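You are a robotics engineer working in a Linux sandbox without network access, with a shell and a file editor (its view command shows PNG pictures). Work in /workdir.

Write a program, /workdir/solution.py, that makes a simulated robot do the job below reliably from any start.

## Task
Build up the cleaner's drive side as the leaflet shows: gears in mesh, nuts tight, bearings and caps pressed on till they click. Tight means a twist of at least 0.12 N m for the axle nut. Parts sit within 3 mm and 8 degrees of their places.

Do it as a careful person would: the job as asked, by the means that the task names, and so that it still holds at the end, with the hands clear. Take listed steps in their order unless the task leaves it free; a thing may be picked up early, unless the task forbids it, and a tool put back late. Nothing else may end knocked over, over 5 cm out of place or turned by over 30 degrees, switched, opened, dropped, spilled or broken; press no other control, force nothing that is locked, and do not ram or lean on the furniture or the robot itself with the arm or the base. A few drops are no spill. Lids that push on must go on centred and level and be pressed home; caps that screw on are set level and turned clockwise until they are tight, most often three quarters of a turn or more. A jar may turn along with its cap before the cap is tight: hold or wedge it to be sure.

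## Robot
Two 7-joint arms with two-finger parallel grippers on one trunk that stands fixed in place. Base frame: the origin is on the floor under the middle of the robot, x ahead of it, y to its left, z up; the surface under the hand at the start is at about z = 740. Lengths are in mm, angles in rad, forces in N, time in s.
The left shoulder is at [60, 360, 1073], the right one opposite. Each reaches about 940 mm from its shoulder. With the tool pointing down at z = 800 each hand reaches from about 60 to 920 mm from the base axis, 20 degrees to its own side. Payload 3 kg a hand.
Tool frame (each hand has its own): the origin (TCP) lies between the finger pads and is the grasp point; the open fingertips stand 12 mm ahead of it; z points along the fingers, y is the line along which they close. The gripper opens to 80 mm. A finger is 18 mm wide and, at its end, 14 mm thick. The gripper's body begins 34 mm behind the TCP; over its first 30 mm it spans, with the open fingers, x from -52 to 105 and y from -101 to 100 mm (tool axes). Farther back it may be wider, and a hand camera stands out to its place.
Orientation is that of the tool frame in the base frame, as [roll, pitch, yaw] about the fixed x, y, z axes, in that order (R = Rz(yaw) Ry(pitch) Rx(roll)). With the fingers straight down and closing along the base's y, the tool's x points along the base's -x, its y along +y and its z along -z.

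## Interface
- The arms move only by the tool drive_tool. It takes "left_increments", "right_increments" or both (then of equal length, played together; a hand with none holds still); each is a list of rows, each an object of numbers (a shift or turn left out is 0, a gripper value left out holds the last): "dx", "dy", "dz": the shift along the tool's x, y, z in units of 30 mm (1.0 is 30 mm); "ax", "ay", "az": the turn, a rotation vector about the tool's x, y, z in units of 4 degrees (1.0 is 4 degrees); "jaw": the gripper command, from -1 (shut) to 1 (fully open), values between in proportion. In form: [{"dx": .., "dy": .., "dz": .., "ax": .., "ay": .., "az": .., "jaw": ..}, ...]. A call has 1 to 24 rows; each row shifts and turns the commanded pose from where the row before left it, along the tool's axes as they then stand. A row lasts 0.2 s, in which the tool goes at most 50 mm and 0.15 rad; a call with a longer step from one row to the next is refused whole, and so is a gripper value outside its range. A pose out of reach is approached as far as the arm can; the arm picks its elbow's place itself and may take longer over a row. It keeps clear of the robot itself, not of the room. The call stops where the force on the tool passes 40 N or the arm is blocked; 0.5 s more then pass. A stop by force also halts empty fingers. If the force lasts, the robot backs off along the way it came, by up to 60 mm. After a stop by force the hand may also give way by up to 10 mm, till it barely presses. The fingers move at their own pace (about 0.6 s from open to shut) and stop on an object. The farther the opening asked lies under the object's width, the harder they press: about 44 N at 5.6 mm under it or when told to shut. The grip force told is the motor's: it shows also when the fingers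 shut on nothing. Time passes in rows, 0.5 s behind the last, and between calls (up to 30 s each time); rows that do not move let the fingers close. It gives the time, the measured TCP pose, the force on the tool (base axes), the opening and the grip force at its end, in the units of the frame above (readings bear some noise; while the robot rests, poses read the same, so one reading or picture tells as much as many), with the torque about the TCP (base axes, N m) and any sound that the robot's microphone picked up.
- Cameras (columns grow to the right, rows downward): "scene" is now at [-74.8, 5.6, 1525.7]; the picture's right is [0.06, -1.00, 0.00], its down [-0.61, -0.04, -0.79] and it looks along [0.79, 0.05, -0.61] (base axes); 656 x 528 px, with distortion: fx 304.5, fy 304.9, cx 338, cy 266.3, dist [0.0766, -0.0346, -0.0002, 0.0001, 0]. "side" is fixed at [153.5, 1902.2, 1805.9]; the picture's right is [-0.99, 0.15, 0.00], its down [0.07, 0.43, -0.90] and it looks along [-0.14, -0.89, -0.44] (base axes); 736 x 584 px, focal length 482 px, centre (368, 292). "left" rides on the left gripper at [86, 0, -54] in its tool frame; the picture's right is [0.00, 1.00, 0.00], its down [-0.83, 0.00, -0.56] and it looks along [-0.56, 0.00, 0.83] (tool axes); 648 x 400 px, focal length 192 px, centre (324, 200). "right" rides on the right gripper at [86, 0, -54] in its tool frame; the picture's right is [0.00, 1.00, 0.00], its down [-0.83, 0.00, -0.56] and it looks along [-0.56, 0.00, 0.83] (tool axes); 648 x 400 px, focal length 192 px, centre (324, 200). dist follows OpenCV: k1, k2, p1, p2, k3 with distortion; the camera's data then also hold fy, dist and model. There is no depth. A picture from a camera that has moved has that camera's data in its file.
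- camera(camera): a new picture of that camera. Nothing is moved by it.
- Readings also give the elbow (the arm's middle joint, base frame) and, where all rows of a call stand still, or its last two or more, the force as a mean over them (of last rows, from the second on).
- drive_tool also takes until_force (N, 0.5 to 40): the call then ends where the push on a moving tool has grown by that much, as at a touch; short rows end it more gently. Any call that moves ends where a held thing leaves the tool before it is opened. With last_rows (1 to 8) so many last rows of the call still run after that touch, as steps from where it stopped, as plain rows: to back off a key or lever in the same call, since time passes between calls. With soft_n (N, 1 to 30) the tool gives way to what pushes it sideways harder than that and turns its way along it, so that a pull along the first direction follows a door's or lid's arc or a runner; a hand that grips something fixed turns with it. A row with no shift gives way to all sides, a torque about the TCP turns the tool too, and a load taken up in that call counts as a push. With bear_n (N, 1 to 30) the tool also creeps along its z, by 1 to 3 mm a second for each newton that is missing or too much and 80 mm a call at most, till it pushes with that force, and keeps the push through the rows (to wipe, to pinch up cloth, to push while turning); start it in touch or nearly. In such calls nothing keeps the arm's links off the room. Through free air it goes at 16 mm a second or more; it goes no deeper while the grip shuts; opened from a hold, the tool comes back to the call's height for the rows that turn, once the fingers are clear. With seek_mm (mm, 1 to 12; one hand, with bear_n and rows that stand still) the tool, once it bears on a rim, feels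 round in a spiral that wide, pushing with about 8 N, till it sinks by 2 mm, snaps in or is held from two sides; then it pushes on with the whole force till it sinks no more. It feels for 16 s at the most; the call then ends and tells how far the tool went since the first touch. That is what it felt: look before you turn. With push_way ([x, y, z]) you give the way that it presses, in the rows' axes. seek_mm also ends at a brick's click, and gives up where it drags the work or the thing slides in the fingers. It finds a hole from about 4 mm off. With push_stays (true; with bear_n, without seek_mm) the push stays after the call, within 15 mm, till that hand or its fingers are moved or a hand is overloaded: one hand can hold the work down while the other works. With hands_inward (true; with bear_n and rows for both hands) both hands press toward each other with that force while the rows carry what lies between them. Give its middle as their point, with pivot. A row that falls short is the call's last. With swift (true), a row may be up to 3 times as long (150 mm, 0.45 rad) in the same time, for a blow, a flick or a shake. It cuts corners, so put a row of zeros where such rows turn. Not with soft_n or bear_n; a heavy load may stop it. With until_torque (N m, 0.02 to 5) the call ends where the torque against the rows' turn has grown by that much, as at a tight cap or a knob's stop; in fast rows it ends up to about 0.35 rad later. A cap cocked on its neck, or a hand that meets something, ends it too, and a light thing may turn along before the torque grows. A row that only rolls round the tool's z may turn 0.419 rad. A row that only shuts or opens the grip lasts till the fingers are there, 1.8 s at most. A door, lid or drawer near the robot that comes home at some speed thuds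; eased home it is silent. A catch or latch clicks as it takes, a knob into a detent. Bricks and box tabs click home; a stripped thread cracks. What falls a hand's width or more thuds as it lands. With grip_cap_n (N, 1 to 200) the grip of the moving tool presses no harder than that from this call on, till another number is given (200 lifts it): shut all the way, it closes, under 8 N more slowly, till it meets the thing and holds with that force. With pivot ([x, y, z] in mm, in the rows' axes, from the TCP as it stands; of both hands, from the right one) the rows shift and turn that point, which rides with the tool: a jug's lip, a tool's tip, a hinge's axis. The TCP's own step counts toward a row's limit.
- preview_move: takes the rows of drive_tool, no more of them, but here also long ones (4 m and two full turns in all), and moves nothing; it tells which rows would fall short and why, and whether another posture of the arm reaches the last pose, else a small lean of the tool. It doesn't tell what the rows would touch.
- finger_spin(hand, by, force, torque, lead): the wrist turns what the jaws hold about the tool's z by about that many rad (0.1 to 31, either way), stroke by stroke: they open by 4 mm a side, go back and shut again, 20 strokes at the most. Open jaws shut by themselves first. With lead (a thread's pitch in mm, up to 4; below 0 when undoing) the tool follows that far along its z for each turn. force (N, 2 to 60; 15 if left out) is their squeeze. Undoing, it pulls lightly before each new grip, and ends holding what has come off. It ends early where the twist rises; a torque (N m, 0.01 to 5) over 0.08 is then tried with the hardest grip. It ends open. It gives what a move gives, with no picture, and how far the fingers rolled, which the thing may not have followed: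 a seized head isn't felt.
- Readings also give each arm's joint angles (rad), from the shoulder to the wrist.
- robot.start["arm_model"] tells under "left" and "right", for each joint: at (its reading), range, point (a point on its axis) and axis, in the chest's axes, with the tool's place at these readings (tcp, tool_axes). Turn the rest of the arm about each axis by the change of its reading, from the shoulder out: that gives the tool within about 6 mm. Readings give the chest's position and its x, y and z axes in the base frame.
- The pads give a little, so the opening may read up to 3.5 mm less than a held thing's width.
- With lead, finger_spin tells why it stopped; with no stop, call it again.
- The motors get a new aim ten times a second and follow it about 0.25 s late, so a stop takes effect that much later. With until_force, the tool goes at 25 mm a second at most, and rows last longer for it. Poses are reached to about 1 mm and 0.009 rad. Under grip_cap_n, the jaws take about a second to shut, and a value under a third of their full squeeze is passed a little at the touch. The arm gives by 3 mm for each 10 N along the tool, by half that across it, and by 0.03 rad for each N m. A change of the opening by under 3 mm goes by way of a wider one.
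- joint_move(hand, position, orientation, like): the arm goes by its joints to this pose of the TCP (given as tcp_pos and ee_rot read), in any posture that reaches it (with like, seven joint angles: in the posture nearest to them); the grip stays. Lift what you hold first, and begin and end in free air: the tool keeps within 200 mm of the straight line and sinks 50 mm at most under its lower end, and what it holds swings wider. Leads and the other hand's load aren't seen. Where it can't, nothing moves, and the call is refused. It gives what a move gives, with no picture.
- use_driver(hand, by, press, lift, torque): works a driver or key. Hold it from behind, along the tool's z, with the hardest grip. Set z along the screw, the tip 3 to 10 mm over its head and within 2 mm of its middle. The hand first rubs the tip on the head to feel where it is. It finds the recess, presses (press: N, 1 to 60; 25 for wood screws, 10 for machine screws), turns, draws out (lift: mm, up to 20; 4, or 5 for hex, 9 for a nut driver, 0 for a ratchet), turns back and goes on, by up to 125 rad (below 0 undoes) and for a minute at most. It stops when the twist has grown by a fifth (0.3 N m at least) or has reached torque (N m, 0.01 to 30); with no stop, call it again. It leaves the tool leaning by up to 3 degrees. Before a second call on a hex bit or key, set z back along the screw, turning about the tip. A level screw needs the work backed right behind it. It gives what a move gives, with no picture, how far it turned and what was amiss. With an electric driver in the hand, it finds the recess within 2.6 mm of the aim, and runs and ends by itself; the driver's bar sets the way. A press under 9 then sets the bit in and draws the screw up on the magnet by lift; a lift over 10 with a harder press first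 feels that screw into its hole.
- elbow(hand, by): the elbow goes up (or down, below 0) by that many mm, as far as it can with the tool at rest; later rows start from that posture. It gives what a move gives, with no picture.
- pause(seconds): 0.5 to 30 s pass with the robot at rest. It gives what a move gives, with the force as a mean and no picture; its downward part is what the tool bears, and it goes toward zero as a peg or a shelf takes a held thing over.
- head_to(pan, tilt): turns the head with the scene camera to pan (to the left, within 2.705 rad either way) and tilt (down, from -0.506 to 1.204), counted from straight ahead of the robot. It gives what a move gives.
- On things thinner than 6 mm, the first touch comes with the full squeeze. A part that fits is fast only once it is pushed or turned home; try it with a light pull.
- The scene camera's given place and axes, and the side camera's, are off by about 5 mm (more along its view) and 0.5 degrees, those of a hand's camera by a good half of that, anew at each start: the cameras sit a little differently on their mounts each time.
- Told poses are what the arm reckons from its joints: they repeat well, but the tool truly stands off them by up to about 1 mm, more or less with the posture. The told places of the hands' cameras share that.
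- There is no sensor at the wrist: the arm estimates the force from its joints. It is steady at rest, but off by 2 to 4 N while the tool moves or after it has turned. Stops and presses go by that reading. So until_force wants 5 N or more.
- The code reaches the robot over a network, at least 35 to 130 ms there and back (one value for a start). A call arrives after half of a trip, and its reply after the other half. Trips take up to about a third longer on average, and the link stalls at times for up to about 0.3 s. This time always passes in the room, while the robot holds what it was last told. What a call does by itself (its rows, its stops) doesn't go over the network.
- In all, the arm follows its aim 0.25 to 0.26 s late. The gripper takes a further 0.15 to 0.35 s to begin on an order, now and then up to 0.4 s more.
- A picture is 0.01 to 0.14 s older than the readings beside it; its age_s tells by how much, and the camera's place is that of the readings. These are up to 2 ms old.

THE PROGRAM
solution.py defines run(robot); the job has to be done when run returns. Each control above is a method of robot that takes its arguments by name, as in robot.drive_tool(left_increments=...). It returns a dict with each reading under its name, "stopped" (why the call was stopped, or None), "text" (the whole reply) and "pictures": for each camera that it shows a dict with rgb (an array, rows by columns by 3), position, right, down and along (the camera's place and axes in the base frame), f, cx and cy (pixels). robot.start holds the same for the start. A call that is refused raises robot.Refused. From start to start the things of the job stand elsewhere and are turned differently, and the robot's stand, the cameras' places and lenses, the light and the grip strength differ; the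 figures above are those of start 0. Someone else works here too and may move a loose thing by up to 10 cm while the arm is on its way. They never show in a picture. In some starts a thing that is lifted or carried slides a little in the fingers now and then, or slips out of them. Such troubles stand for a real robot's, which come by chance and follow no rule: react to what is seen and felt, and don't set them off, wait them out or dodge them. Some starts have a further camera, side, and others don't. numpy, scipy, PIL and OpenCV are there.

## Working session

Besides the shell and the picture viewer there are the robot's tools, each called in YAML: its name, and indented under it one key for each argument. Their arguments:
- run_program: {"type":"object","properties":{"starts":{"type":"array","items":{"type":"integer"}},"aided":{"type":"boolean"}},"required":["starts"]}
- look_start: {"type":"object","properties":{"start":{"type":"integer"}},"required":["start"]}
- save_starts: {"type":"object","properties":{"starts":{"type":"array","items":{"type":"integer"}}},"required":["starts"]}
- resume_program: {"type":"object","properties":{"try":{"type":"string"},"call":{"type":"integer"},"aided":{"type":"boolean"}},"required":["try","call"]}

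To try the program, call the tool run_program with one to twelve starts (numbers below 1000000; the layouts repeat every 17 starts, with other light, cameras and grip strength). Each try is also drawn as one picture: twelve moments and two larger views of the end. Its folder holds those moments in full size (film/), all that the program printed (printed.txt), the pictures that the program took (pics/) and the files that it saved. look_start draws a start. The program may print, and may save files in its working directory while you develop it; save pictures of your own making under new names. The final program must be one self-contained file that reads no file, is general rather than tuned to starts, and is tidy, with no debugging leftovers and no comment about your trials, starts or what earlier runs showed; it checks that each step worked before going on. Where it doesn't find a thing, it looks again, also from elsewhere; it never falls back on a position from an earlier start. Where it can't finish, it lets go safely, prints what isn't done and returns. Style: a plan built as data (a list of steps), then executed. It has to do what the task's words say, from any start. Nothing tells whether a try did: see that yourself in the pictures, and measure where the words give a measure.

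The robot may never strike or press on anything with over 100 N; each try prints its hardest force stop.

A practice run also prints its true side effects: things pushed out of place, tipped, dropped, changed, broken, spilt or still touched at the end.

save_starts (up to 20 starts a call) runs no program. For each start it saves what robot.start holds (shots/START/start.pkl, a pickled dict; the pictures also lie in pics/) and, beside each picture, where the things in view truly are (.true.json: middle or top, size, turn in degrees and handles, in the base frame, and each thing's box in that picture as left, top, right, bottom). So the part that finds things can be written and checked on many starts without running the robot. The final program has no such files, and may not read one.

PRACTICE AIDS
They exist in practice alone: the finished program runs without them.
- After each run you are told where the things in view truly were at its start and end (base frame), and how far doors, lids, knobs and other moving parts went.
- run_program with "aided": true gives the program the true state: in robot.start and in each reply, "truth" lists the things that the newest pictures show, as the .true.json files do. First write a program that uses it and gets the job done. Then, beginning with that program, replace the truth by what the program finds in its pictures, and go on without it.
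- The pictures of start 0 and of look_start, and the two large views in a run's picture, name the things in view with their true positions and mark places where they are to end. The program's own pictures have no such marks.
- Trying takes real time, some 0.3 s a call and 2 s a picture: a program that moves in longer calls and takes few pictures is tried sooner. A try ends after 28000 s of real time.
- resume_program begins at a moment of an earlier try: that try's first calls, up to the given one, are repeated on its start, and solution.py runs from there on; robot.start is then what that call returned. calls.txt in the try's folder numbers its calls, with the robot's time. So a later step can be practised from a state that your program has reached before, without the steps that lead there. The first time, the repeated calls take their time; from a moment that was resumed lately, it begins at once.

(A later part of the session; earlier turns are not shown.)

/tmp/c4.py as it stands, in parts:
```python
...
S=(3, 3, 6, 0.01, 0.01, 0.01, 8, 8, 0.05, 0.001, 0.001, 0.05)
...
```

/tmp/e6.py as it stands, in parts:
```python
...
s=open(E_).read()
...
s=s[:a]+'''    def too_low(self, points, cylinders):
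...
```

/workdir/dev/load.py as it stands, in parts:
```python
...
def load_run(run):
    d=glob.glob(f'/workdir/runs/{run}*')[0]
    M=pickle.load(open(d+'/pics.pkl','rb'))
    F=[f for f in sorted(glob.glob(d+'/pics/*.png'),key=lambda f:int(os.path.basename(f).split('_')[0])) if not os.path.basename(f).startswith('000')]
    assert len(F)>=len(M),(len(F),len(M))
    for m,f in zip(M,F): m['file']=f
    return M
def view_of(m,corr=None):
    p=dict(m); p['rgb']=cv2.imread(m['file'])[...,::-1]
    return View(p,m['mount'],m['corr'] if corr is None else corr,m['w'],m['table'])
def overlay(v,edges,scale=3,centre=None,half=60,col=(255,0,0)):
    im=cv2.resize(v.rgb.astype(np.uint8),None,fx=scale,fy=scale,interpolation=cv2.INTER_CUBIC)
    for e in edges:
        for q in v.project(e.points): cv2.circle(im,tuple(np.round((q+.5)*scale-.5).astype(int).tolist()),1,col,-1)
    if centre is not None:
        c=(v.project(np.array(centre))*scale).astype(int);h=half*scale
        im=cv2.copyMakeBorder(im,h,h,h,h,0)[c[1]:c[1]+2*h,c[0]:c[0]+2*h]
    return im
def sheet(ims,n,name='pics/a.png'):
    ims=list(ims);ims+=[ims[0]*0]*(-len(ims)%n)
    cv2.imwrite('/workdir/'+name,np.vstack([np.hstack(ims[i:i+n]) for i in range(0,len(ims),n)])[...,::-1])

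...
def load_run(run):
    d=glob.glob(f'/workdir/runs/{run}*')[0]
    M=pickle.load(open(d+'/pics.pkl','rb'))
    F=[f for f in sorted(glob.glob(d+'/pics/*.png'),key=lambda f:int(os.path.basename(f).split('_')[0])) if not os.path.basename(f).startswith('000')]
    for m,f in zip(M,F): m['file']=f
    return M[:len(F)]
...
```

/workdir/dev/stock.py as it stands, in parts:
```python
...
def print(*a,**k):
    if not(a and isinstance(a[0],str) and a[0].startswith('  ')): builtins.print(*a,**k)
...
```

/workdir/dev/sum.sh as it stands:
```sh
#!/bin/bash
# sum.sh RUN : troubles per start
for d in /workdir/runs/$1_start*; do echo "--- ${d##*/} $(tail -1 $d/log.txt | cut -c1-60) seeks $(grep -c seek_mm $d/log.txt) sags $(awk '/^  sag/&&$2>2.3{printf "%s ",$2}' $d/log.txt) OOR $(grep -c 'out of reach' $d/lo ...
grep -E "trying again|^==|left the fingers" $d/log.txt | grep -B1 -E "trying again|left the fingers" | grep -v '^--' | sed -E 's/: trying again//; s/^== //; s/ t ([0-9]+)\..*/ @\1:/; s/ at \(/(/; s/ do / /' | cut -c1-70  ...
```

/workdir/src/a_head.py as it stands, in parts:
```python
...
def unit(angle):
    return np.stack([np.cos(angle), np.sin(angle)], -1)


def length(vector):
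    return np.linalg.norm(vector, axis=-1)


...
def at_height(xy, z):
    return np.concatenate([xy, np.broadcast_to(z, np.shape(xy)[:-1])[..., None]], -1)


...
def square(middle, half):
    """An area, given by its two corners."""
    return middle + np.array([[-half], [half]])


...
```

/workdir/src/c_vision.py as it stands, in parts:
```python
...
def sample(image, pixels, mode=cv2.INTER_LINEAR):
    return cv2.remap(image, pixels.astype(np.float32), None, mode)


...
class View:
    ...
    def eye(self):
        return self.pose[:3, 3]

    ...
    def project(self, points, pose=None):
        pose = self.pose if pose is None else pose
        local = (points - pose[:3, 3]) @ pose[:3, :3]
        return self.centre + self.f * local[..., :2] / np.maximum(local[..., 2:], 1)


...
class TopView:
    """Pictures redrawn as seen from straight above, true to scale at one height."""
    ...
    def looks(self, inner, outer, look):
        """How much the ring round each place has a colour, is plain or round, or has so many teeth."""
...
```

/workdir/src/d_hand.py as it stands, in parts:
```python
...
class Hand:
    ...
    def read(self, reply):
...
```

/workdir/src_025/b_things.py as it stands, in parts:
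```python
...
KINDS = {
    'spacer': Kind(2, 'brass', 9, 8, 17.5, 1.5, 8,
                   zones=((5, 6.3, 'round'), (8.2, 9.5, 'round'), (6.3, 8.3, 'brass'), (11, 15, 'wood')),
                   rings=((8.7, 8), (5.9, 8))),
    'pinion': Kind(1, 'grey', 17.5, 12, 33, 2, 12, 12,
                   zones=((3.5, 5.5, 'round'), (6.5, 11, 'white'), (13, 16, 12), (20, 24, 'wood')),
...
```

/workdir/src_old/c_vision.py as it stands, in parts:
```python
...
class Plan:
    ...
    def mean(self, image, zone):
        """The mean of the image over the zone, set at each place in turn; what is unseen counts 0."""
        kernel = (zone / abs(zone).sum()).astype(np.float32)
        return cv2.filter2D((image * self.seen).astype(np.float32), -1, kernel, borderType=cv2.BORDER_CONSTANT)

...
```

run_program:
  starts: [508,512,513,514,515,516]
  aided: false

```text
start 508: the program ran to its end; ended at 1156 s after 491 calls; force stops 0; side effects: none; picture: runs/032_start508/film.png
truly, at the start (base frame, mm): cleaner side frame middle [795.0, -82.0, 776.0], turned -90.0 degrees; white pinion middle [545.0, -65.0, 746.0], turned 33.0 degrees; large idler gear middle [635.0, -206.0, 746.0], turned -112.0 degrees; small idler gear middle [557.0, -172.0, 746.0], turned -172.0 degrees; axle spacer middle [680.0, 176.0, 744.0], turned -32.0 degrees; drive wheel middle [944.0, 253.0, 761.0], turned 66.0 degrees; bumper roller middle [783.0, 262.0, 749.0], turned 33.0 degrees; axle spacer middle [901.0, -121.0, 744.0], turned 132.0 degrees; drive wheel middle [872.0, -370.0, 761.0], turned -61.0 degrees; bumper roller middle [691.0, -348.0, 749.0], turned 100.0 degrees; gear cover middle [642.0, -68.0, 751.0], turned -103.0 degrees; sealed bearing middle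 [786.0, 420.0, 744.0], turned -37.0 degrees; axle nut middle [740.0, 187.0, 747.0], turned -4.0 degrees; sealed bearing middle [595.0, -479.0, 744.0], turned 66.0 degrees; axle nut middle [713.0, -469.0, 747.0], turned 41.0 degrees; push cap middle [540.0, -405.0, 746.0], turned 71.0 degrees
truly, at the end (base frame, mm): cleaner side frame middle [736.0, -79.0, 776.0], turned -90.0 degrees; white pinion middle [545.0, -65.0, 746.0], turned 33.0 degrees; large idler gear middle [635.0, -206.0, 746.0], turned -112.0 degrees; small idler gear middle [557.0, -172.0, 746.0], turned -172.0 degrees; axle spacer middle [737.0, -170.0, 755.0], turned -31.0 degrees; drive wheel middle [821.0, 341.0, 761.0], turned 66.0 degrees; bumper roller middle [783.0, 262.0, 749.0], turned 33.0 degrees; drive wheel middle [808.0, -370.0, 761.0], turned -61.0 degrees; bumper roller middle [691.0, -348.0, 749.0], turned 100.0 degrees; gear cover middle [589.0, 41.0, 751.0], turned -104.0 degrees; sealed bearing middle [786.0, 420.0, 744.0], turned -37.0 degrees; axle nut middle [740.0, 187.0, 747.0], turned -4.0 degrees; sealed bearing middle [595.0, -479.0, 744.0], turned 66.0 degrees; axle nut middle [713.0, -469.0, 747.0], turned 41.0 degrees; push cap middle [540.0, -405.0, 746.0], turned 71.0 degrees; push cap middle [680.0, 316.0, 746.0], turned -101.0 degrees
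Not done: spacer at (-90.9, 0); pinion at (5, 0); small gear at (40.45, 0); large gear at (-35.45, 0); wheel a

start 512: the program ran to its end; ended at 1340 s after 554 calls; force stops 1, the hardest at 40 N; side effects: none; picture: runs/032_start512/film.png
truly, at the start (base frame, mm): cleaner side frame middle [783.0, -32.0, 776.0], turned -92.0 degrees; white pinion middle [700.0, 221.0, 746.0], turned 93.0 degrees; large idler gear middle [615.0, -269.0, 746.0], turned 47.0 degrees; small idler gear middle [894.0, 84.0, 746.0], turned 85.0 degrees; axle spacer middle [713.0, 292.0, 744.0], turned 16.0 degrees; drive wheel middle [927.0, 300.0, 761.0], turned -131.0 degrees; bumper roller middle [618.0, 364.0, 749.0], turned -52.0 degrees; axle spacer middle [798.0, -276.0, 744.0], turned -139.0 degrees; drive wheel middle [634.0, -386.0, 761.0], turned 16.0 degrees; bumper roller middle [620.0, -147.0, 749.0], turned 121.0 degrees; gear cover middle [593.0, 11.0, 751.0], turned -33.0 degrees; sealed bearing middle [666.0, 110.0, 744.0], turned -79.0 degrees; axle nut middle [669.0, 167.0, 747.0], turned -149.0 degrees; sealed bearing middle [726.0, -282.0, 744.0], turned -118.0 degrees; axle nut middle [809.0, -451.0, 747.0], turned -31.0 degrees; push cap middle [682.0, -198.0, 746.0], turned -29.0 degrees
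truly, at the end (base frame, mm): cleaner side frame middle [731.0, -72.0, 776.0], turned -92.0 degrees; white pinion middle [731.0, -77.0, 765.0], turned 89.0 degrees; large idler gear middle [732.0, -37.0, 765.0], turned 61.0 degrees; small idler gear middle [729.0, -112.0, 765.0], turned 6.0 degrees; drive wheel middle [733.0, 19.0, 780.0], turned -135.0 degrees; bumper roller middle [736.0, 91.0, 763.0], turned -173.0 degrees; drive wheel middle [728.0, -162.0, 780.0], turned 18.0 degrees; bumper roller middle [726.0, -235.0, 763.0], turned -151.0 degrees; gear cover middle [731.0, -77.0, 787.0], turned -92.0 degrees; sealed bearing middle [733.0, 19.0, 800.0], turned -127.0 degrees; axle nut middle [733.0, 19.0, 812.0], turned 44.0 degrees; sealed bearing middle [728.0, -162.0, 800.0], turned -120.0 degrees; axle nut middle [728.0, -163.0, 812.0], turned 112.0 degrees; push cap middle [773.0, -78.0, 791.0], turned 141.0 degrees; push cap middle [689.0, -76.0, 791.0], turned -136.0 degrees; push cap middle [726.0, -235.0, 779.0], turned -126.0 degrees
truly, parts that move: white spares box right lid wing turns from 90 (shut) to 0 (open) degrees: 0 at the start, 0 to 0 on the way, 0 at the end
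The drive side is built up.

start 513: the program ran to its end; ended at 1274 s after 530 calls; force stops 0; side effects: none; picture: runs/032_start513/film.png
truly, at the start (base frame, mm): cleaner side frame middle [760.0, -103.0, 776.0], turned -92.0 degrees; white pinion middle [603.0, -27.0, 746.0], turned -80.0 degrees; large idler gear middle [614.0, -219.0, 746.0], turned -21.0 degrees; small idler gear middle [597.0, 61.0, 746.0], turned -34.0 degrees; axle spacer middle [824.0, 366.0, 744.0], turned -46.0 degrees; drive wheel middle [695.0, 186.0, 761.0], turned 167.0 degrees; bumper roller middle [656.0, 284.0, 749.0], turned -151.0 degrees; axle spacer middle [893.0, -191.0, 744.0], turned -121.0 degrees; drive wheel middle [824.0, -381.0, 761.0], turned -119.0 degrees; bumper roller middle [567.0, -515.0, 749.0], turned 37.0 degrees; gear cover middle [625.0, -131.0, 751.0], turned -88.0 degrees; sealed bearing middle [884.0, -122.0, 744.0], turned 168.0 degrees; axle nut middle [883.0, 254.0, 747.0], turned -167.0 degrees; sealed bearing middle [722.0, -471.0, 744.0], turned 85.0 degrees; axle nut middle [680.0, -385.0, 747.0], turned 132.0 degrees; push cap middle [648.0, -339.0, 746.0], turned -29.0 degrees
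truly, at the end (base frame, mm): cleaner side frame middle [750.0, -120.0, 776.0], turned -91.0 degrees; white pinion middle [750.0, -124.0, 765.0], turned 29.0 degrees; large idler gear middle [751.0, -84.0, 765.0], turned -11.0 degrees; small idler gear middle [749.0, -160.0, 765.0], turned 33.0 degrees; drive wheel middle [752.0, -29.0, 780.0], turned 103.0 degrees; bumper roller middle [754.0, 44.0, 763.0], turned 117.0 degrees; drive wheel middle [748.0, -210.0, 780.0], turned -123.0 degrees; bumper roller middle [746.0, -283.0, 763.0], turned 55.0 degrees; gear cover middle [750.0, -124.0, 787.0], turned -91.0 degrees; sealed bearing middle [752.0, -29.0, 800.0], turned 165.0 degrees; axle nut middle [752.0, -29.0, 812.0], turned -7.0 degrees; sealed bearing middle [748.0, -210.0, 800.0], turned 82.0 degrees; axle nut middle [748.0, -210.0, 812.0], turned -85.0 degrees; push cap middle [792.0, -126.0, 791.0], turned 140.0 degrees; push cap middle [708.0, -124.0, 792.0], turned -99.0 degrees; push cap middle [746.0, -283.0, 779.0], turned -117.0 degrees
The drive side is built up.

start 514: the program ran to its end; ended at 1334 s after 555 calls; force stops 0; side effects: none; picture: runs/032_start514/film.png
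truly, at the start (base frame, mm): cleaner side frame middle [841.0, -68.0, 776.0], turned -93.0 degrees; white pinion middle [649.0, -138.0, 746.0], turned 40.0 degrees; large idler gear middle [606.0, -270.0, 746.0], turned -42.0 degrees; small idler gear middle [642.0, 95.0, 746.0], turned 123.0 degrees; axle spacer middle [725.0, 387.0, 744.0], turned 122.0 degrees; drive wheel middle [788.0, 213.0, 761.0], turned 72.0 degrees; bumper roller middle [600.0, 164.0, 749.0], turned -83.0 degrees; axle spacer middle [540.0, -122.0, 744.0], turned 51.0 degrees; drive wheel middle [780.0, -325.0, 761.0], turned -95.0 degrees; bumper roller middle [686.0, -339.0, 749.0], turned -10.0 degrees; gear cover middle [623.0, -20.0, 751.0], turned -98.0 degrees; sealed bearing middle [820.0, 328.0, 744.0], turned -3.0 degrees; axle nut middle [652.0, 356.0, 747.0], turned -122.0 degrees; sealed bearing middle [664.0, -421.0, 744.0], turned -160.0 degrees; axle nut middle [887.0, -447.0, 747.0], turned -29.0 degrees; push cap middle [748.0, -431.0, 746.0], turned -91.0 degrees
truly, at the end (base frame, mm): cleaner side frame middle [738.0, -128.0, 776.0], turned -94.0 degrees; large idler gear middle [740.0, -93.0, 765.0], turned -35.0 degrees; small idler gear middle [735.0, -169.0, 765.0], turned -129.0 degrees; drive wheel middle [744.0, -38.0, 780.0], turned 46.0 degrees; bumper roller middle [749.0, 34.0, 763.0], turned -177.0 degrees; drive wheel middle [732.0, -219.0, 780.0], turned -121.0 degrees; bumper roller middle [727.0, -291.0, 763.0], turned 157.0 degrees; gear cover middle [738.0, -133.0, 787.0], turned -94.0 degrees; sealed bearing middle [744.0, -38.0, 800.0], turned -17.0 degrees; axle nut middle [744.0, -38.0, 812.0], turned -7.0 degrees; sealed bearing middle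 [732.0, -219.0, 800.0], turned -166.0 degrees; axle nut middle [732.0, -219.0, 812.0], turned 131.0 degrees; push cap middle [727.0, -291.0, 779.0], turned -26.0 degrees; push cap middle [779.0, -136.0, 791.0], turned -86.0 degrees; push cap middle [695.0, -131.0, 791.0], turned -52.0 degrees; push cap middle [749.0, 34.0, 780.0], turned -11.0 degrees
The drive side is built up.

start 515: the program ran to its end; ended at 1933 s after 823 calls; force stops 0; side effects: none; picture: runs/032_start515/film.png
truly, at the start (base frame, mm): cleaner side frame middle [856.0, 12.0, 776.0], turned 86.0 degrees; white pinion middle [703.0, -266.0, 746.0], turned -111.0 degrees; large idler gear middle [723.0, -172.0, 746.0], turned 113.0 degrees; small idler gear middle [578.0, 139.0, 746.0], turned -177.0 degrees; axle spacer middle [606.0, 233.0, 744.0], turned -172.0 degrees; drive wheel middle [800.0, 413.0, 761.0], turned 76.0 degrees; bumper roller middle [593.0, 362.0, 749.0], turned 159.0 degrees; axle spacer middle [729.0, -403.0, 744.0], turned 156.0 degrees; drive wheel middle [844.0, -418.0, 761.0], turned -128.0 degrees; bumper roller middle [797.0, -287.0, 749.0], turned 61.0 degrees; gear cover middle [625.0, -21.0, 751.0], turned -69.0 degrees; sealed bearing middle [727.0, -40.0, 744.0], turned 73.0 degrees; axle nut middle [642.0, 162.0, 747.0], turned 171.0 degrees; sealed bearing middle [640.0, -538.0, 744.0], turned 166.0 degrees; axle nut middle [682.0, -350.0, 747.0], turned -63.0 degrees; push cap middle [749.0, -515.0, 746.0], turned 131.0 degrees
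truly, at the end (base frame, mm): cleaner side frame middle [751.0, 152.0, 776.0], turned 84.0 degrees; large idler gear middle [748.0, 117.0, 765.0], turned 164.0 degrees; small idler gear middle [755.0, 192.0, 765.0], turned 51.0 degrees; drive wheel middle [760.0, 242.0, 780.0], turned 83.0 degrees; bumper roller middle [768.0, 314.0, 763.0], turned -149.0 degrees; drive wheel middle [742.0, 62.0, 780.0], turned -93.0 degrees; bumper roller middle [735.0, -9.0, 763.0], turned -173.0 degrees; gear cover middle [752.0, 157.0, 787.0], turned -96.0 degrees; sealed bearing middle [760.0, 242.0, 800.0], turned 78.0 degrees; axle nut middle [760.0, 243.0, 812.0], turned -37.0 degrees; sealed bearing middle [742.0, 62.0, 800.0], turned 172.0 degrees; axle nut middle [742.0, 62.0, 812.0], turned 85.0 degrees; push cap middle [735.0, -10.0, 779.0], turned 54.0 degrees; push cap middle [710.0, 161.0, 791.0], turned 154.0 degrees; push cap middle [794.0, 153.0, 791.0], turned 76.0 degrees; push cap middle [768.0, 315.0, 779.0], turned -60.0 degrees
truly, parts that move: white spares box lid flap turns from 90 (shut) to 0 (open) degrees: 0 at the start, 0 to 0 on the way, 0 at the end; white spares box right lid wing turns from 90 (shut) to 0 (open) degrees: 0 at the start, 0 to 0 on the way, 0 at the end
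The drive side is built up.

start 516: the program ran to its end; ended at 1343 s after 561 calls; force stops 0; side effects: none; picture: runs/032_start516/film.png
truly, at the start (base frame, mm): cleaner side frame middle [770.0, 15.0, 776.0], turned -90.0 degrees; white pinion middle [793.0, 257.0, 746.0], turned -134.0 degrees; large idler gear middle [623.0, -96.0, 746.0], turned 41.0 degrees; small idler gear middle [705.0, 298.0, 746.0], turned -144.0 degrees; axle spacer middle [835.0, 311.0, 744.0], turned -7.0 degrees; drive wheel middle [656.0, 474.0, 761.0], turned 92.0 degrees; bumper roller middle [613.0, 208.0, 749.0], turned -101.0 degrees; axle spacer middle [811.0, -241.0, 744.0], turned -76.0 degrees; drive wheel middle [927.0, -347.0, 761.0], turned -61.0 degrees; bumper roller middle [653.0, -197.0, 749.0], turned -143.0 degrees; gear cover middle [598.0, 22.0, 751.0], turned -8.0 degrees; sealed bearing middle [860.0, 165.0, 744.0], turned 82.0 degrees; axle nut middle [866.0, 256.0, 747.0], turned 74.0 degrees; sealed bearing middle [758.0, -232.0, 744.0], turned 84.0 degrees; axle nut middle [806.0, -360.0, 747.0], turned 80.0 degrees; push cap middle [593.0, -179.0, 746.0], turned 81.0 degrees
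truly, at the end (base frame, mm): cleaner side frame middle [729.0, 74.0, 776.0], turned -89.0 degrees; white pinion middle [729.0, 69.0, 765.0], turned -28.0 degrees; large idler gear middle [728.0, 110.0, 765.0], turned 67.0 degrees; small idler gear middle [729.0, 34.0, 765.0], turned -172.0 degrees; drive wheel middle [727.0, 165.0, 780.0], turned 86.0 degrees; bumper roller middle [726.0, 237.0, 763.0], turned 170.0 degrees; drive wheel middle [731.0, -16.0, 780.0], turned -99.0 degrees; bumper roller middle [731.0, -89.0, 763.0], turned -51.0 degrees; gear cover middle [729.0, 69.0, 787.0], turned -89.0 degrees; sealed bearing middle [727.0, 165.0, 800.0], turned 120.0 degrees; axle nut middle [727.0, 165.0, 812.0], turned -160.0 degrees; sealed bearing middle [731.0, -16.0, 800.0], turned 44.0 degrees; axle nut middle [730.0, -16.0, 812.0], turned -134.0 degrees; push cap middle [771.0, 70.0, 791.0], turned 30.0 degrees; push cap middle [725.0, 237.0, 779.0], turned 55.0 degrees; push cap middle [732.0, -89.0, 779.0], turned 143.0 degrees
The drive side is built up.
```

```bash
cd /workdir; bash dev/sum.sh 032 | cut -c1-700; grep -nE "^==|trying|seen|pick|table|stock|fallen|blobs|put down" runs/032_start508/log.txt | cut -c1-170 | sed -n 1,60p
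```

```text
--- 032_start508 Not done: spacer at (-90.9, 0); pinion at (5, 0); small gear seeks 0 sags  OOR 0 stops 0
3 fetch_far_parts @239: the spacer is not where it was 5 spacer(90.9, 0) @312: the spacer is not where it was 6 spacer(90.9, 0) @319: the spacer is not where it was 8 spacer(-90.9, 0) @433: the spacer is not where it was 9 spacer(-90.9, 0) @494: the spacer is not where it was 10 spacer(-90.9, 0) @570: the spacer is not where it was 11 spacer(-90.9, 0) @689: the spacer is not where it was 12 spacer(-90.9, 0) @760: the spacer is not where it was 13 spacer(-90.9, 0) @827: the spacer is not where it was 14 spacer(-90.9, 0) @913: the spacer is not where it was 15 spacer(-90.9, 0) @979: the spacer is not where it was 16 spacer(-90.9, 0) @1062: the spacer is not where it was 17 spacer(-90.9, 0) @11
--- 032_start512 The drive side is built up. seeks 4 sags  OOR 0 stops 1
5 spacer(-90.9, 0) @351: the spacer left the fingers over its pin 16 roller(-163, 0) @1051: the roller is not where it was 19 cap(163, 0) @1135: the cap slipped from the fingers 
--- 032_start513 The drive side is built up. seeks 7 sags  OOR 0 stops 0
--- 032_start514 The drive side is built up. seeks 4 sags  OOR 0 stops 0
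4 spacer(90.9, 0) @256: the spacer is not where it was 
--- 032_start515 The drive side is built up. seeks 4 sags  OOR 0 stops 0
6 pinion(5, 0) @387: the pinion slipped from the fingers 7 pinion(5, 0) @509: the pinion is not where it was 8 pinion(5, 0) @519: the pinion is not to be seen 9 pinion(5, 0) @647: the pinion is not where it was 10 pinion(5, 0) @697: the pinion is not to be seen 15 wheel(-90.9, 0) @1085: the wheel slipped from the fingers 
--- 032_start516 The drive side is built up. seeks 8 sags  OOR 0 stops 0
2 bring_frame @178: the pinion did not come between the fingers 
1:== 0 withdraw t 0.0
4:== 1 get_bearings t 5.2
26:  stock [('large gear', 640.0, -201.0, 0.94), ('pinion', 547.0, -62.0, 0.92), ('cap', 638.0, -359.0, 0.92), ('cap', 544.0, -403.0, 0.9), ('cap', 681.0, 318.0, 0.89), (
34:  table left 739.7
42:  table right 740.2
81:  stock [('large gear', 637.0, -206.0, 0.95), ('cap', 635.0, -361.0, 0.92), ('cap', 679.0, 319.0, 0.92), ('pinion', 546.0, -65.0, 0.92), ('cap', 543.0, -404.0, 0.91), 
82:== 2 bring_frame t 183.0
88:  seen [('pinion', 547.0, -65.0, 0.9), ('cover', 642.0, -67.0, 0.81), ('small gear', 559.0, -170.0, 0.73)]
89:  pick cover right [643.56 -67.28] 166.7 cost 0.09155766926508324
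95:  put down [589.96  39.95 762.06] [166.75   0.  ] 0.0
114:== 3 fetch_far_parts t 239.4
119:  seen []
120:the spacer is not where it was: trying again
123:== 4 fetch_far_parts t 247.7
126:  seen [('wheel', 874.0, -370.0, 0.78)]
128:  pick wheel right [ 873.7  -370.21] 7.5 cost 55.979542796414826
134:  put down [ 809.71 -370.09  788.98] [187.54 -16.  ] -16.0
144:  seen [('cap', 859.0, 241.0, 0.9), ('wheel', 944.0, 254.0, 0.8)]
146:  pick wheel left [943.81 253.55] -18.0 cost 294.41350129387234
152:  put down [818.42 340.42 789.79] [-188.  -44.] -44.0
159:  seen [('cap', 857.0, 240.0, 0.96), ('roller', 783.0, 262.0, 0.86), ('nut', 740.0, 188.0, 0.7), ('wheel', 821.0, 341.0, 0.33)]
160:  pick cap left [857.08 240.65] 0.0 cost 42.325062115421034
166:  put down [649.51 110.39 755.46] [-200.   -8.] -8.0
172:== 5 do spacer at (90.9, 0) t 312.2
177:  seen [('cap', 650.0, 116.0, 0.43)]
178:the spacer is not where it was: trying again
181:== 6 do spacer at (90.9, 0) t 319.9
201:  stock [('cap', 679.0, 318.0, 0.94), ('pinion', 546.0, -65.0, 0.93), ('cap', 635.0, -360.0, 0.92), ('cap', 543.0, -403.0, 0.92), ('roller', 692.0, -347.0, 0.9), ('ca
206:  seen []
207:the spacer is not where it was: trying again
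210:== 7 do spacer at (90.9, 0) t 371.8
215:  seen [('cap', 650.0, 111.0, 0.9), ('roller', 783.0, 262.0, 0.75), ('spacer', 680.0, 176.0, 0.73), ('nut', 740.0, 188.0, 0.63)]
216:  pick spacer left [679.97 176.  ] -0.0 cost 7.847056338050606e-13
222:  put down [609.93 159.81 753.31] [-0.  0.] 0.0
232:  seen [('cap', 652.0, 111.0, 0.85), ('spacer', 611.0, 160.0, 0.66)]
233:  pick spacer right [611.24 159.73] -0.0 cost 3.2454039455842576e-12
257:== 8 do spacer at (-90.9, 0) t 433.8
279:  stock [('large gear', 637.0, -206.0, 0.95), ('pinion', 546.0, -65.0, 0.94), ('cap', 650.0, 112.0, 0.93), ('small gear', 558.0, -171.0, 0.92), ('cover', 590.0, 42.0,
284:  seen []
285:the spacer is not where it was: trying again
288:== 9 do spacer at (-90.9, 0) t 494.4
311:  stock [('large gear', 637.0, -205.0, 0.98), ('small gear', 558.0, -171.0, 0.98), ('cap', 634.0, -359.0, 0.93), ('cap', 678.0, 317.0, 0.92), ('pinion', 545.0, -64.0,
316:  seen []
317:the spacer is not where it was: trying again
320:== 10 do spacer at (-90.9, 0) t 570.3
347:  stock [('cap', 649.0, 111.0, 0.92), ('cover', 588.0, 42.0, 0.92), ('cap', 543.0, -404.0, 0.92), ('cap', 635.0, -362.0, 0.91), ('pinion', 546.0, -65.0, 0.91), ('cap'
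352:  seen []
353:the spacer is not where it was: trying again
378:  stock [('cap', 679.0, 318.0, 0.95), ('cap', 635.0, -361.0, 0.92), ('pinion', 546.0, -65.0, 0.92), ('cap', 650.0, 110.0, 0.9), ('large gear', 637.0, -206.0, 0.9), ('
379:== 11 do spacer at (-90.9, 0) t 689.6
384:  seen []
385:the spacer is not where it was: trying again
414:  stock [('large gear', 637.0, -206.0, 0.95), ('cap', 650.0, 112.0, 0.93), ('small gear', 558.0, -171.0, 0.93), ('pinion', 547.0, -65.0, 0.93), ('cover', 590.0, 42.0,
415:== 12 do spacer at (-90.9, 0) t 760.9
420:  seen []
421:the spacer is not where it was: trying again
446:  stock [('small gear', 558.0, -172.0, 0.98), ('large gear', 637.0, -206.0, 0.98), ('cap', 634.0, -360.0, 0.93), ('cap', 678.0, 317.0, 0.93), ('cap', 542.0, -402.0, 0
447:== 13 do spacer at (-90.9, 0) t 827.9
452:  seen []
453:the spacer is not where it was: trying again
```

```bash
cd /workdir; sed -n 114,120p runs/032_start508/log.txt | cut -c1-120; cat > /tmp/a.py <<'E'
exec(open('/workdir/dev/load.py').read())
M=load_run('032_start508'); E=[i for i,m in enumerate(M) if m['who'].startswith('look_at<examine')]
ims=[]
for i in E:
    v=view_of(M[i])
    for xy in ((901,-121),(680,176),(611,160)):
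        xy=np.array(xy,float)
        if length(v.eye[:2]-xy)<90 and len(ims)<10 and i<70:
            top=TopView([v],square(xy,40),748); S=[top.looks(*z).clip(0) for z in KINDS['spacer'].zones]; sc=np.prod([S[0],S[1],S[3]],0); a,b=np.unravel_index(sc.argmax(),sc.shape)
            ring=sample(v.tint,v.project(at_height(top.xy[a,b]+7.3*unit(np.arange(12)*.52)[None],748)))[0].mean(0)
            print(i,v.eye.round(),top.xy[a,b],[round(float(s[a,b]),2) for s in S],ring, sample(v.rgb,v.project(at_height(top.xy[a,b]+7.3*unit(np.arange(12)*.52)[None],748)))[0].mean(0).round())
            ims.append(overlay(v,[],4,(*xy,748),28))
sheet(ims,5)
E
python3 /tmp/a.py
```

```text
== 3 fetch_far_parts t 239.4
    r 243.1 [ 851.1  -138.3    98.15] [200. -12.] q [ 0.1  1.1  0.3  1.  -0.3  0.9 -3.1] f [0.7, 0.2, -2.2] w 80.0  
  pic 21 look_at<examine
    r 245.5 [ 793.6  -156.3    98.05] [200.   0.] q [ 0.1  1.   0.3  1.2 -0.3  1.  -3.1] f [2.5, 0.2, -2.1] w 80.0  
  pic 22 look_at<examine
  seen []
the spacer is not where it was: trying again
21 [ 919. -115.  904.] [ 903. -121.] [0.94, 0.84, 0.01, 1.0] [-0.11 -0.15  0.3 ] [239. 227. 216.]
22 [ 873. -128.  888.] [ 901. -122.] [0.31, 0.36, 0.38, 0.52] [ 0.03  0.14 -0.15] [67. 55. 34.]
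26 [704. 166. 887.] [679. 176.] [0.89, 0.7, 0.1, 1.0] [-0.18 -0.1   0.16] [255. 255. 230.]
27 [648. 183. 886.] [677. 176.] [0.3, 0.25, 0.15, 0.47] [ 0.03  0.03 -0.16] [98. 81. 65.]
27 [648. 183. 886.] [579. 187.] [0.06, 0.04, 0.07, 0.63] [ 0.07  0.03 -0.39] [180. 145. 115.]
36 [ 918. -116.  904.] [ 903. -121.] [0.93, 0.81, 0.05, 1.0] [-0.11 -0.15  0.34] [231. 219. 206.]
37 [ 873. -129.  888.] [ 901. -122.] [0.33, 0.36, 0.41, 0.52] [ 0.03  0.15 -0.16] [83. 67. 41.]
38 [653. 179. 887.] [680. 176.] [0.94, 0.86, 0.67, 1.0] [-0.19  0.12  0.19] [255. 254. 185.]
38 [653. 179. 887.] [644. 130.] [0.05, 0.05, 0.03, 0.49] [ 0.02  0.02 -0.32] [168. 134. 105.]
39 [587. 174. 888.] [611. 160.] [0.8, 0.76, 0.71, 1.0] [ 0.    0.32 -0.12] [200. 176. 118.]Traceback (most recent call last):
  File "/tmp/a.py", line 13, in <module>
    sheet(ims,5)
    ~~~~~^^^^^^^
  File "<string>", line 35, in sheet
    return _nx.concatenate(arrs, 1, dtype=dtype, casting=casting)
           ~~~~~~~~~~~~~~~^^^^^^^^^^^^^^^^^^^^^^^^^^^^^^^^^^^^^^^
ValueError: all the input array dimensions except for the concatenation axis must match exactly, but along dimension 0, the array at index 0 has size 224 and the array at index 3 has size 0
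```

View /workdir/pics/a.png

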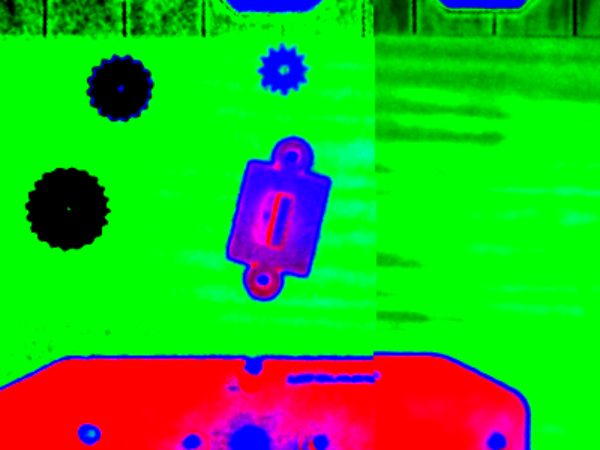

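```bash
cd /workdir; cat > /tmp/a.py <<'E'
exec(open('/workdir/dev/load.py').read())
M=load_run('032_start508')
sheet([view_of(M[i]).rgb.astype(np.uint8) for i in (22,27)],2)
E
python3 /tmp/a.py; grep -nE "^==|trying|seen|pick|stock|fallen|blobs|put down" runs/032_start515/log.txt | sed -n '/== 6 /,/== 12 /p' | cut -c1-230; grep -n -B4 -A3 "passes\|40 N\|force passed\|limit" runs/032_start512/log.txt | cut -c1-330 | head -30
```

```text
236:== 6 do pinion at (5, 0) t 387.3
240:  seen [('pinion', 700.0, -266.0, 0.96), ('large gear', 720.0, -172.0, 0.95), ('roller', 794.0, -287.0, 0.78), ('nut', 679.0, -351.0, 0.75)]
243:  pick pinion right [ 700.59 -266.15] 8.3 cost 0.09015759651253674
249:  put down [ 599.62 -170.21  753.61] [-1.72  0.  ] 0.0
257:  seen [('pinion', 602.0, -170.0, 0.96), ('cap', 642.0, -119.0, 0.83), ('bearing', 692.0, -79.0, 0.7)]
260:  pick pinion left [ 602.47 -169.66] 8.3 cost 1.5772528536311992
272:the pinion slipped from the fingers: trying again
285:  blobs [(731.0, 144.0, 28.0, 0.86), (923.0, 0.0, 78.0, 0.41), (587.0, 231.0, 78.0, 0.41), (906.0, 49.0, 78.0, 0.4), (923.0, 144.0, 64.0, 0.38)]
294:  blobs [(730.0, 143.0, 28.0, 0.83), (744.0, 178.0, 78.0, 0.26), (671.0, 154.0, 78.0, 0.2), (720.0, 108.0, 78.0, 0.2), (695.0, 150.0, 4.0, 0.15)]
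295:  fallen pinion [731.71 141.69 767.9 ] [0.5  0.87 0.  ] fill 0.69 [(66, 0.66, [731.1, 142.4, 767.8], [0.6, 0.8, -0.01]), (27, 0.47, [732.6, 143.2, 769.9], [0.04, 0.03, 1.0])]
296:  pick fallen 1095.790471603826 [727.98 144.94 775.75  -0.65   0.  ] 25 0.0
303:  put down [589.39 246.3  765.52] [82.86  0.  ] 0.0
316:  blobs [(591.0, 249.0, 22.0, 0.73), (549.0, 256.0, 67.0, 0.45), (566.0, 225.0, 78.0, 0.27), (570.0, 291.0, 78.0, 0.24), (640.0, 239.0, 78.0, 0.23)]
317:  fallen pinion [590.51 249.06 755.65] [1. 0. 0.] fill 0.53 [(-11, 0.76, [590.7, 249.0, 758.0], [0.99, -0.14, -0.0]), (13, 0.49, [588.6, 249.0, 747.0], [0.16, 0.0, 0.99])]
318:== 7 do pinion at (5, 0) t 509.3
325:  seen [('roller', 594.0, 361.0, 0.74)]
326:the pinion is not where it was: trying again
327:== 8 do pinion at (5, 0) t 519.1
347:  stock [('small gear', 579.0, 139.0, 0.96), ('cap', 587.0, 64.0, 0.94), ('cover', 626.0, -21.0, 0.94), ('cap', 639.0, -118.0, 0.94), ('cap', 708.0, 370.0, 0.94), ('large gear', 720.0, -172.0, 0.93), ('roller', 594.0, 361.0, 0
348:the pinion is not to be seen: trying again
371:  blobs [(592.0, 250.0, 25.0, 0.82), (970.0, -222.0, 25.0, 0.76), (1002.0, 170.0, 4.0, 0.69), (992.0, -12.0, 4.0, 0.69), (974.0, 166.0, 60.0, 0.68)]
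382:  blobs [(588.0, 250.0, 22.0, 0.77), (550.0, 256.0, 78.0, 0.42), (554.0, 309.0, 78.0, 0.22), (546.0, 309.0, 60.0, 0.2), (532.0, 228.0, 60.0, 0.18)]
383:  fallen pinion [590.73 248.78 755.65] [-1.  0.  0.] fill 0.58 [(-20, 0.8, [590.8, 248.9, 758.0], [-0.99, 0.13, 0.01]), (7, 0.5, [592.9, 249.2, 747.7], [-0.17, -0.03, 0.98])]
384:== 9 do pinion at (5, 0) t 647.9
391:  seen [('roller', 594.0, 361.0, 0.81)]
392:the pinion is not where it was: trying again
414:  stock [('small gear', 577.0, 137.0, 0.97), ('large gear', 721.0, -173.0, 0.96), ('cap', 586.0, 63.0, 0.95), ('cover', 626.0, -21.0, 0.94), ('roller', 594.0, 361.0, 0.91), ('roller', 794.0, -288.0, 0.9), ('cap', 638.0, -118.0
415:== 10 do pinion at (5, 0) t 697.5
440:  stock [('large gear', 721.0, -173.0, 0.95), ('cap', 587.0, 65.0, 0.95), ('small gear', 579.0, 139.0, 0.95), ('cap', 638.0, -119.0, 0.94), ('cover', 626.0, -19.0, 0.93), ('cap', 707.0, 371.0, 0.92), ('roller', 795.0, -288.0, 
441:the pinion is not to be seen: trying again
464:  blobs [(589.0, 250.0, 22.0, 0.82), (516.0, 285.0, 25.0, 0.75), (974.0, -222.0, 18.0, 0.75), (953.0, -9.0, 78.0, 0.69), (530.0, 240.0, 56.0, 0.68)]
479:  blobs [(588.0, 250.0, 22.0, 0.78), (546.0, 256.0, 78.0, 0.45), (554.0, 309.0, 78.0, 0.23), (529.0, 288.0, 64.0, 0.2), (540.0, 306.0, 56.0, 0.18)]
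480:  fallen pinion [590.73 248.78 755.65] [1. 0. 0.] fill 0.6 [(-6, 0.81, [590.7, 248.8, 757.9], [0.99, -0.14, 0.0]), (-13, 0.45, [591.6, 249.1, 748.0], [-0.03, -0.08, 1.0])]
481:  pick fallen 253.30094408931575 [590.67 248.68 762.92  -3.28   0.  ] 46 -0.8377580409572782
486:  put down [ 580.14 -190.36  759.24] [-227.89  -48.  ] -48.00000000000001
506:  blobs [(587.0, -198.0, 4.0, 1.07), (559.0, -159.0, 64.0, 0.32), (622.0, -184.0, 60.0, 0.26), (594.0, -233.0, 60.0, 0.25), (531.0, -205.0, 78.0, 0.22)]
507:  fallen pinion [ 586.17 -199.06  746.35] [0. 0. 1.] fill 0.76 [(81, 0.75, [586.5, -199.7, 745.5], [-0.01, 0.03, 1.0])]
508:== 11 do pinion at (5, 0) t 912.3
515:  seen [('pinion', 588.0, -200.0, 0.94), ('cap', 641.0, -119.0, 0.81), ('bearing', 692.0, -80.0, 0.48)]
518:  pick pinion left [ 588.34 -199.13] 28.2 cost 0.09556382721266798
544:== 12 do small gear at (40.45, 0) t 960.0
196-  lined up [-0.47  0.51]
197-    r 341.1 [ 731.8 -163.8   76.3] [-52.   0.] q [ 0.6  0.8 -0.4  1.6  0.4  0.8  1. ] f [0.2, -2.2, 0.5] w 17.5 {'until_force': 9} stopped in row 8 (right hand): the force on the tool changed by as much as was asked; the commanded pose now lies on the row's line, as far along as the tool got
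198-    r 342.4 [ 731.8 -163.8   76.3] [-51.9   0.2] q [ 0.6  0.8 -0.4  1.6  0.4  0.8  1. ] f [-0.4, -0.1, -0.4] w 17.5 {'until_force': 9} stopped in row 3 (right hand): the force on the tool changed by as much as was asked; the commanded pose now lies on the row's line, as far along as the tool got
199-  left 33.29847391918497
200:    r 346.3 [ 730.8 -164.7   37.8] [-51.9   0.2] q [ 0.6  0.9 -0.4  1.5  0.4  0.8  0.9] f [-0.9, -0.1, 3.4] w 17.5 {'bear_n': 8, 'seek_mm': 3} the right tool went since the first touch: [-1.0, -0.7, -38.5] | stopped in row 3 (right hand): the force on the tool passed its limit at 40 N (the readings are from after the stop); 
201-    r 347.3 [ 730.8 -164.9   43. ] [-51.9   0.2] q [ 0.6  0.9 -0.4  1.5  0.4  0.8  0.9] f [-1.6, 0.1, -3.3] w 17.5 {'until_force': 9} 
202-  fed -0.0015260808149832883
203-    r 348.5 [ 730.9 -164.9   43.1] [-51.9   0.2] q [ 0.6  0.9 -0.4  1.5  0.4  0.8  0.9] f [-1.4, 0.8, -2.9] w 23.4  
```

View /workdir/pics/a.png

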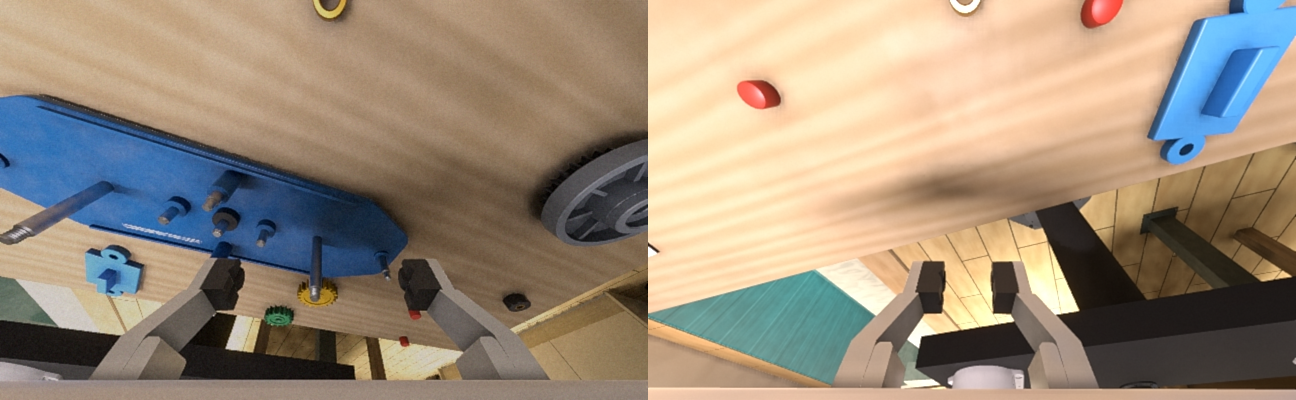

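```bash
cd /workdir && ls && wc -l src/*.py
```

```text
all_truth.txt
build.py
dev
pics
runs
shots
solution.py
src
src_022
src_023
src_024
src_025
src_old
start0
   103 src/a_head.py
   156 src/b_things.py
   536 src/c_vision.py
   305 src/d_hand.py
   167 src/e_place.py
   445 src/f_handling.py
    98 src/f_retrieve.py
   303 src/g_build.py
  2113 total
Run 021: spoilt by a too-long row in fly (fixed); 4 of 8 "simulator could not run" (cause unknown) -> use <=6 starts a call
dev/fake.py 'range(a,b)': offline kinematic stand-in (s<17 real layouts, else random); run it after every change to motion/planning
dev/inj.py + dev/drop1.py: drop injection (python3 build.py dev dev/inj.py dev/drop1.py; aided)
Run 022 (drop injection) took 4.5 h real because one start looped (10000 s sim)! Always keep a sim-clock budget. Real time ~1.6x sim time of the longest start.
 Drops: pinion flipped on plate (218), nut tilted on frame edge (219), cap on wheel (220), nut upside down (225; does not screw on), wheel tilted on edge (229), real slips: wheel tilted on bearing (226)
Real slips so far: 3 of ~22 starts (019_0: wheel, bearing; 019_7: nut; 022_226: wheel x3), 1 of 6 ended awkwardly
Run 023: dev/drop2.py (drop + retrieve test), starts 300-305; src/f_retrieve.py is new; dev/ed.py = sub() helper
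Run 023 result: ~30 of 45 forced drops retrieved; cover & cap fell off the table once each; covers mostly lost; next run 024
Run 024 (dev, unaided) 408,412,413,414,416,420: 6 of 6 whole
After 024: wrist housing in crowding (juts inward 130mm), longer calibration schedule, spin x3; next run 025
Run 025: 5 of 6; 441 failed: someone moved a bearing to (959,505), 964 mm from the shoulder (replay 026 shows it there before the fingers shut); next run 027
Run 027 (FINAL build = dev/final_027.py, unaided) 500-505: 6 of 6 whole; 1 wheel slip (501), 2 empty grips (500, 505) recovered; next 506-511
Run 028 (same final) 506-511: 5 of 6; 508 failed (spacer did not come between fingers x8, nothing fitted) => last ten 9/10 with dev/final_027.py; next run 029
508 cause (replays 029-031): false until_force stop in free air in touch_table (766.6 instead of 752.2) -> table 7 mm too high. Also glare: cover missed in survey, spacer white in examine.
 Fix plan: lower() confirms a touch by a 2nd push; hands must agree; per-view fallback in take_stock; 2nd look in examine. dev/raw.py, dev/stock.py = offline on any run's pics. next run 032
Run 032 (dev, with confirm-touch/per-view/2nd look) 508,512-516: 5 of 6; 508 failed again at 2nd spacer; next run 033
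```

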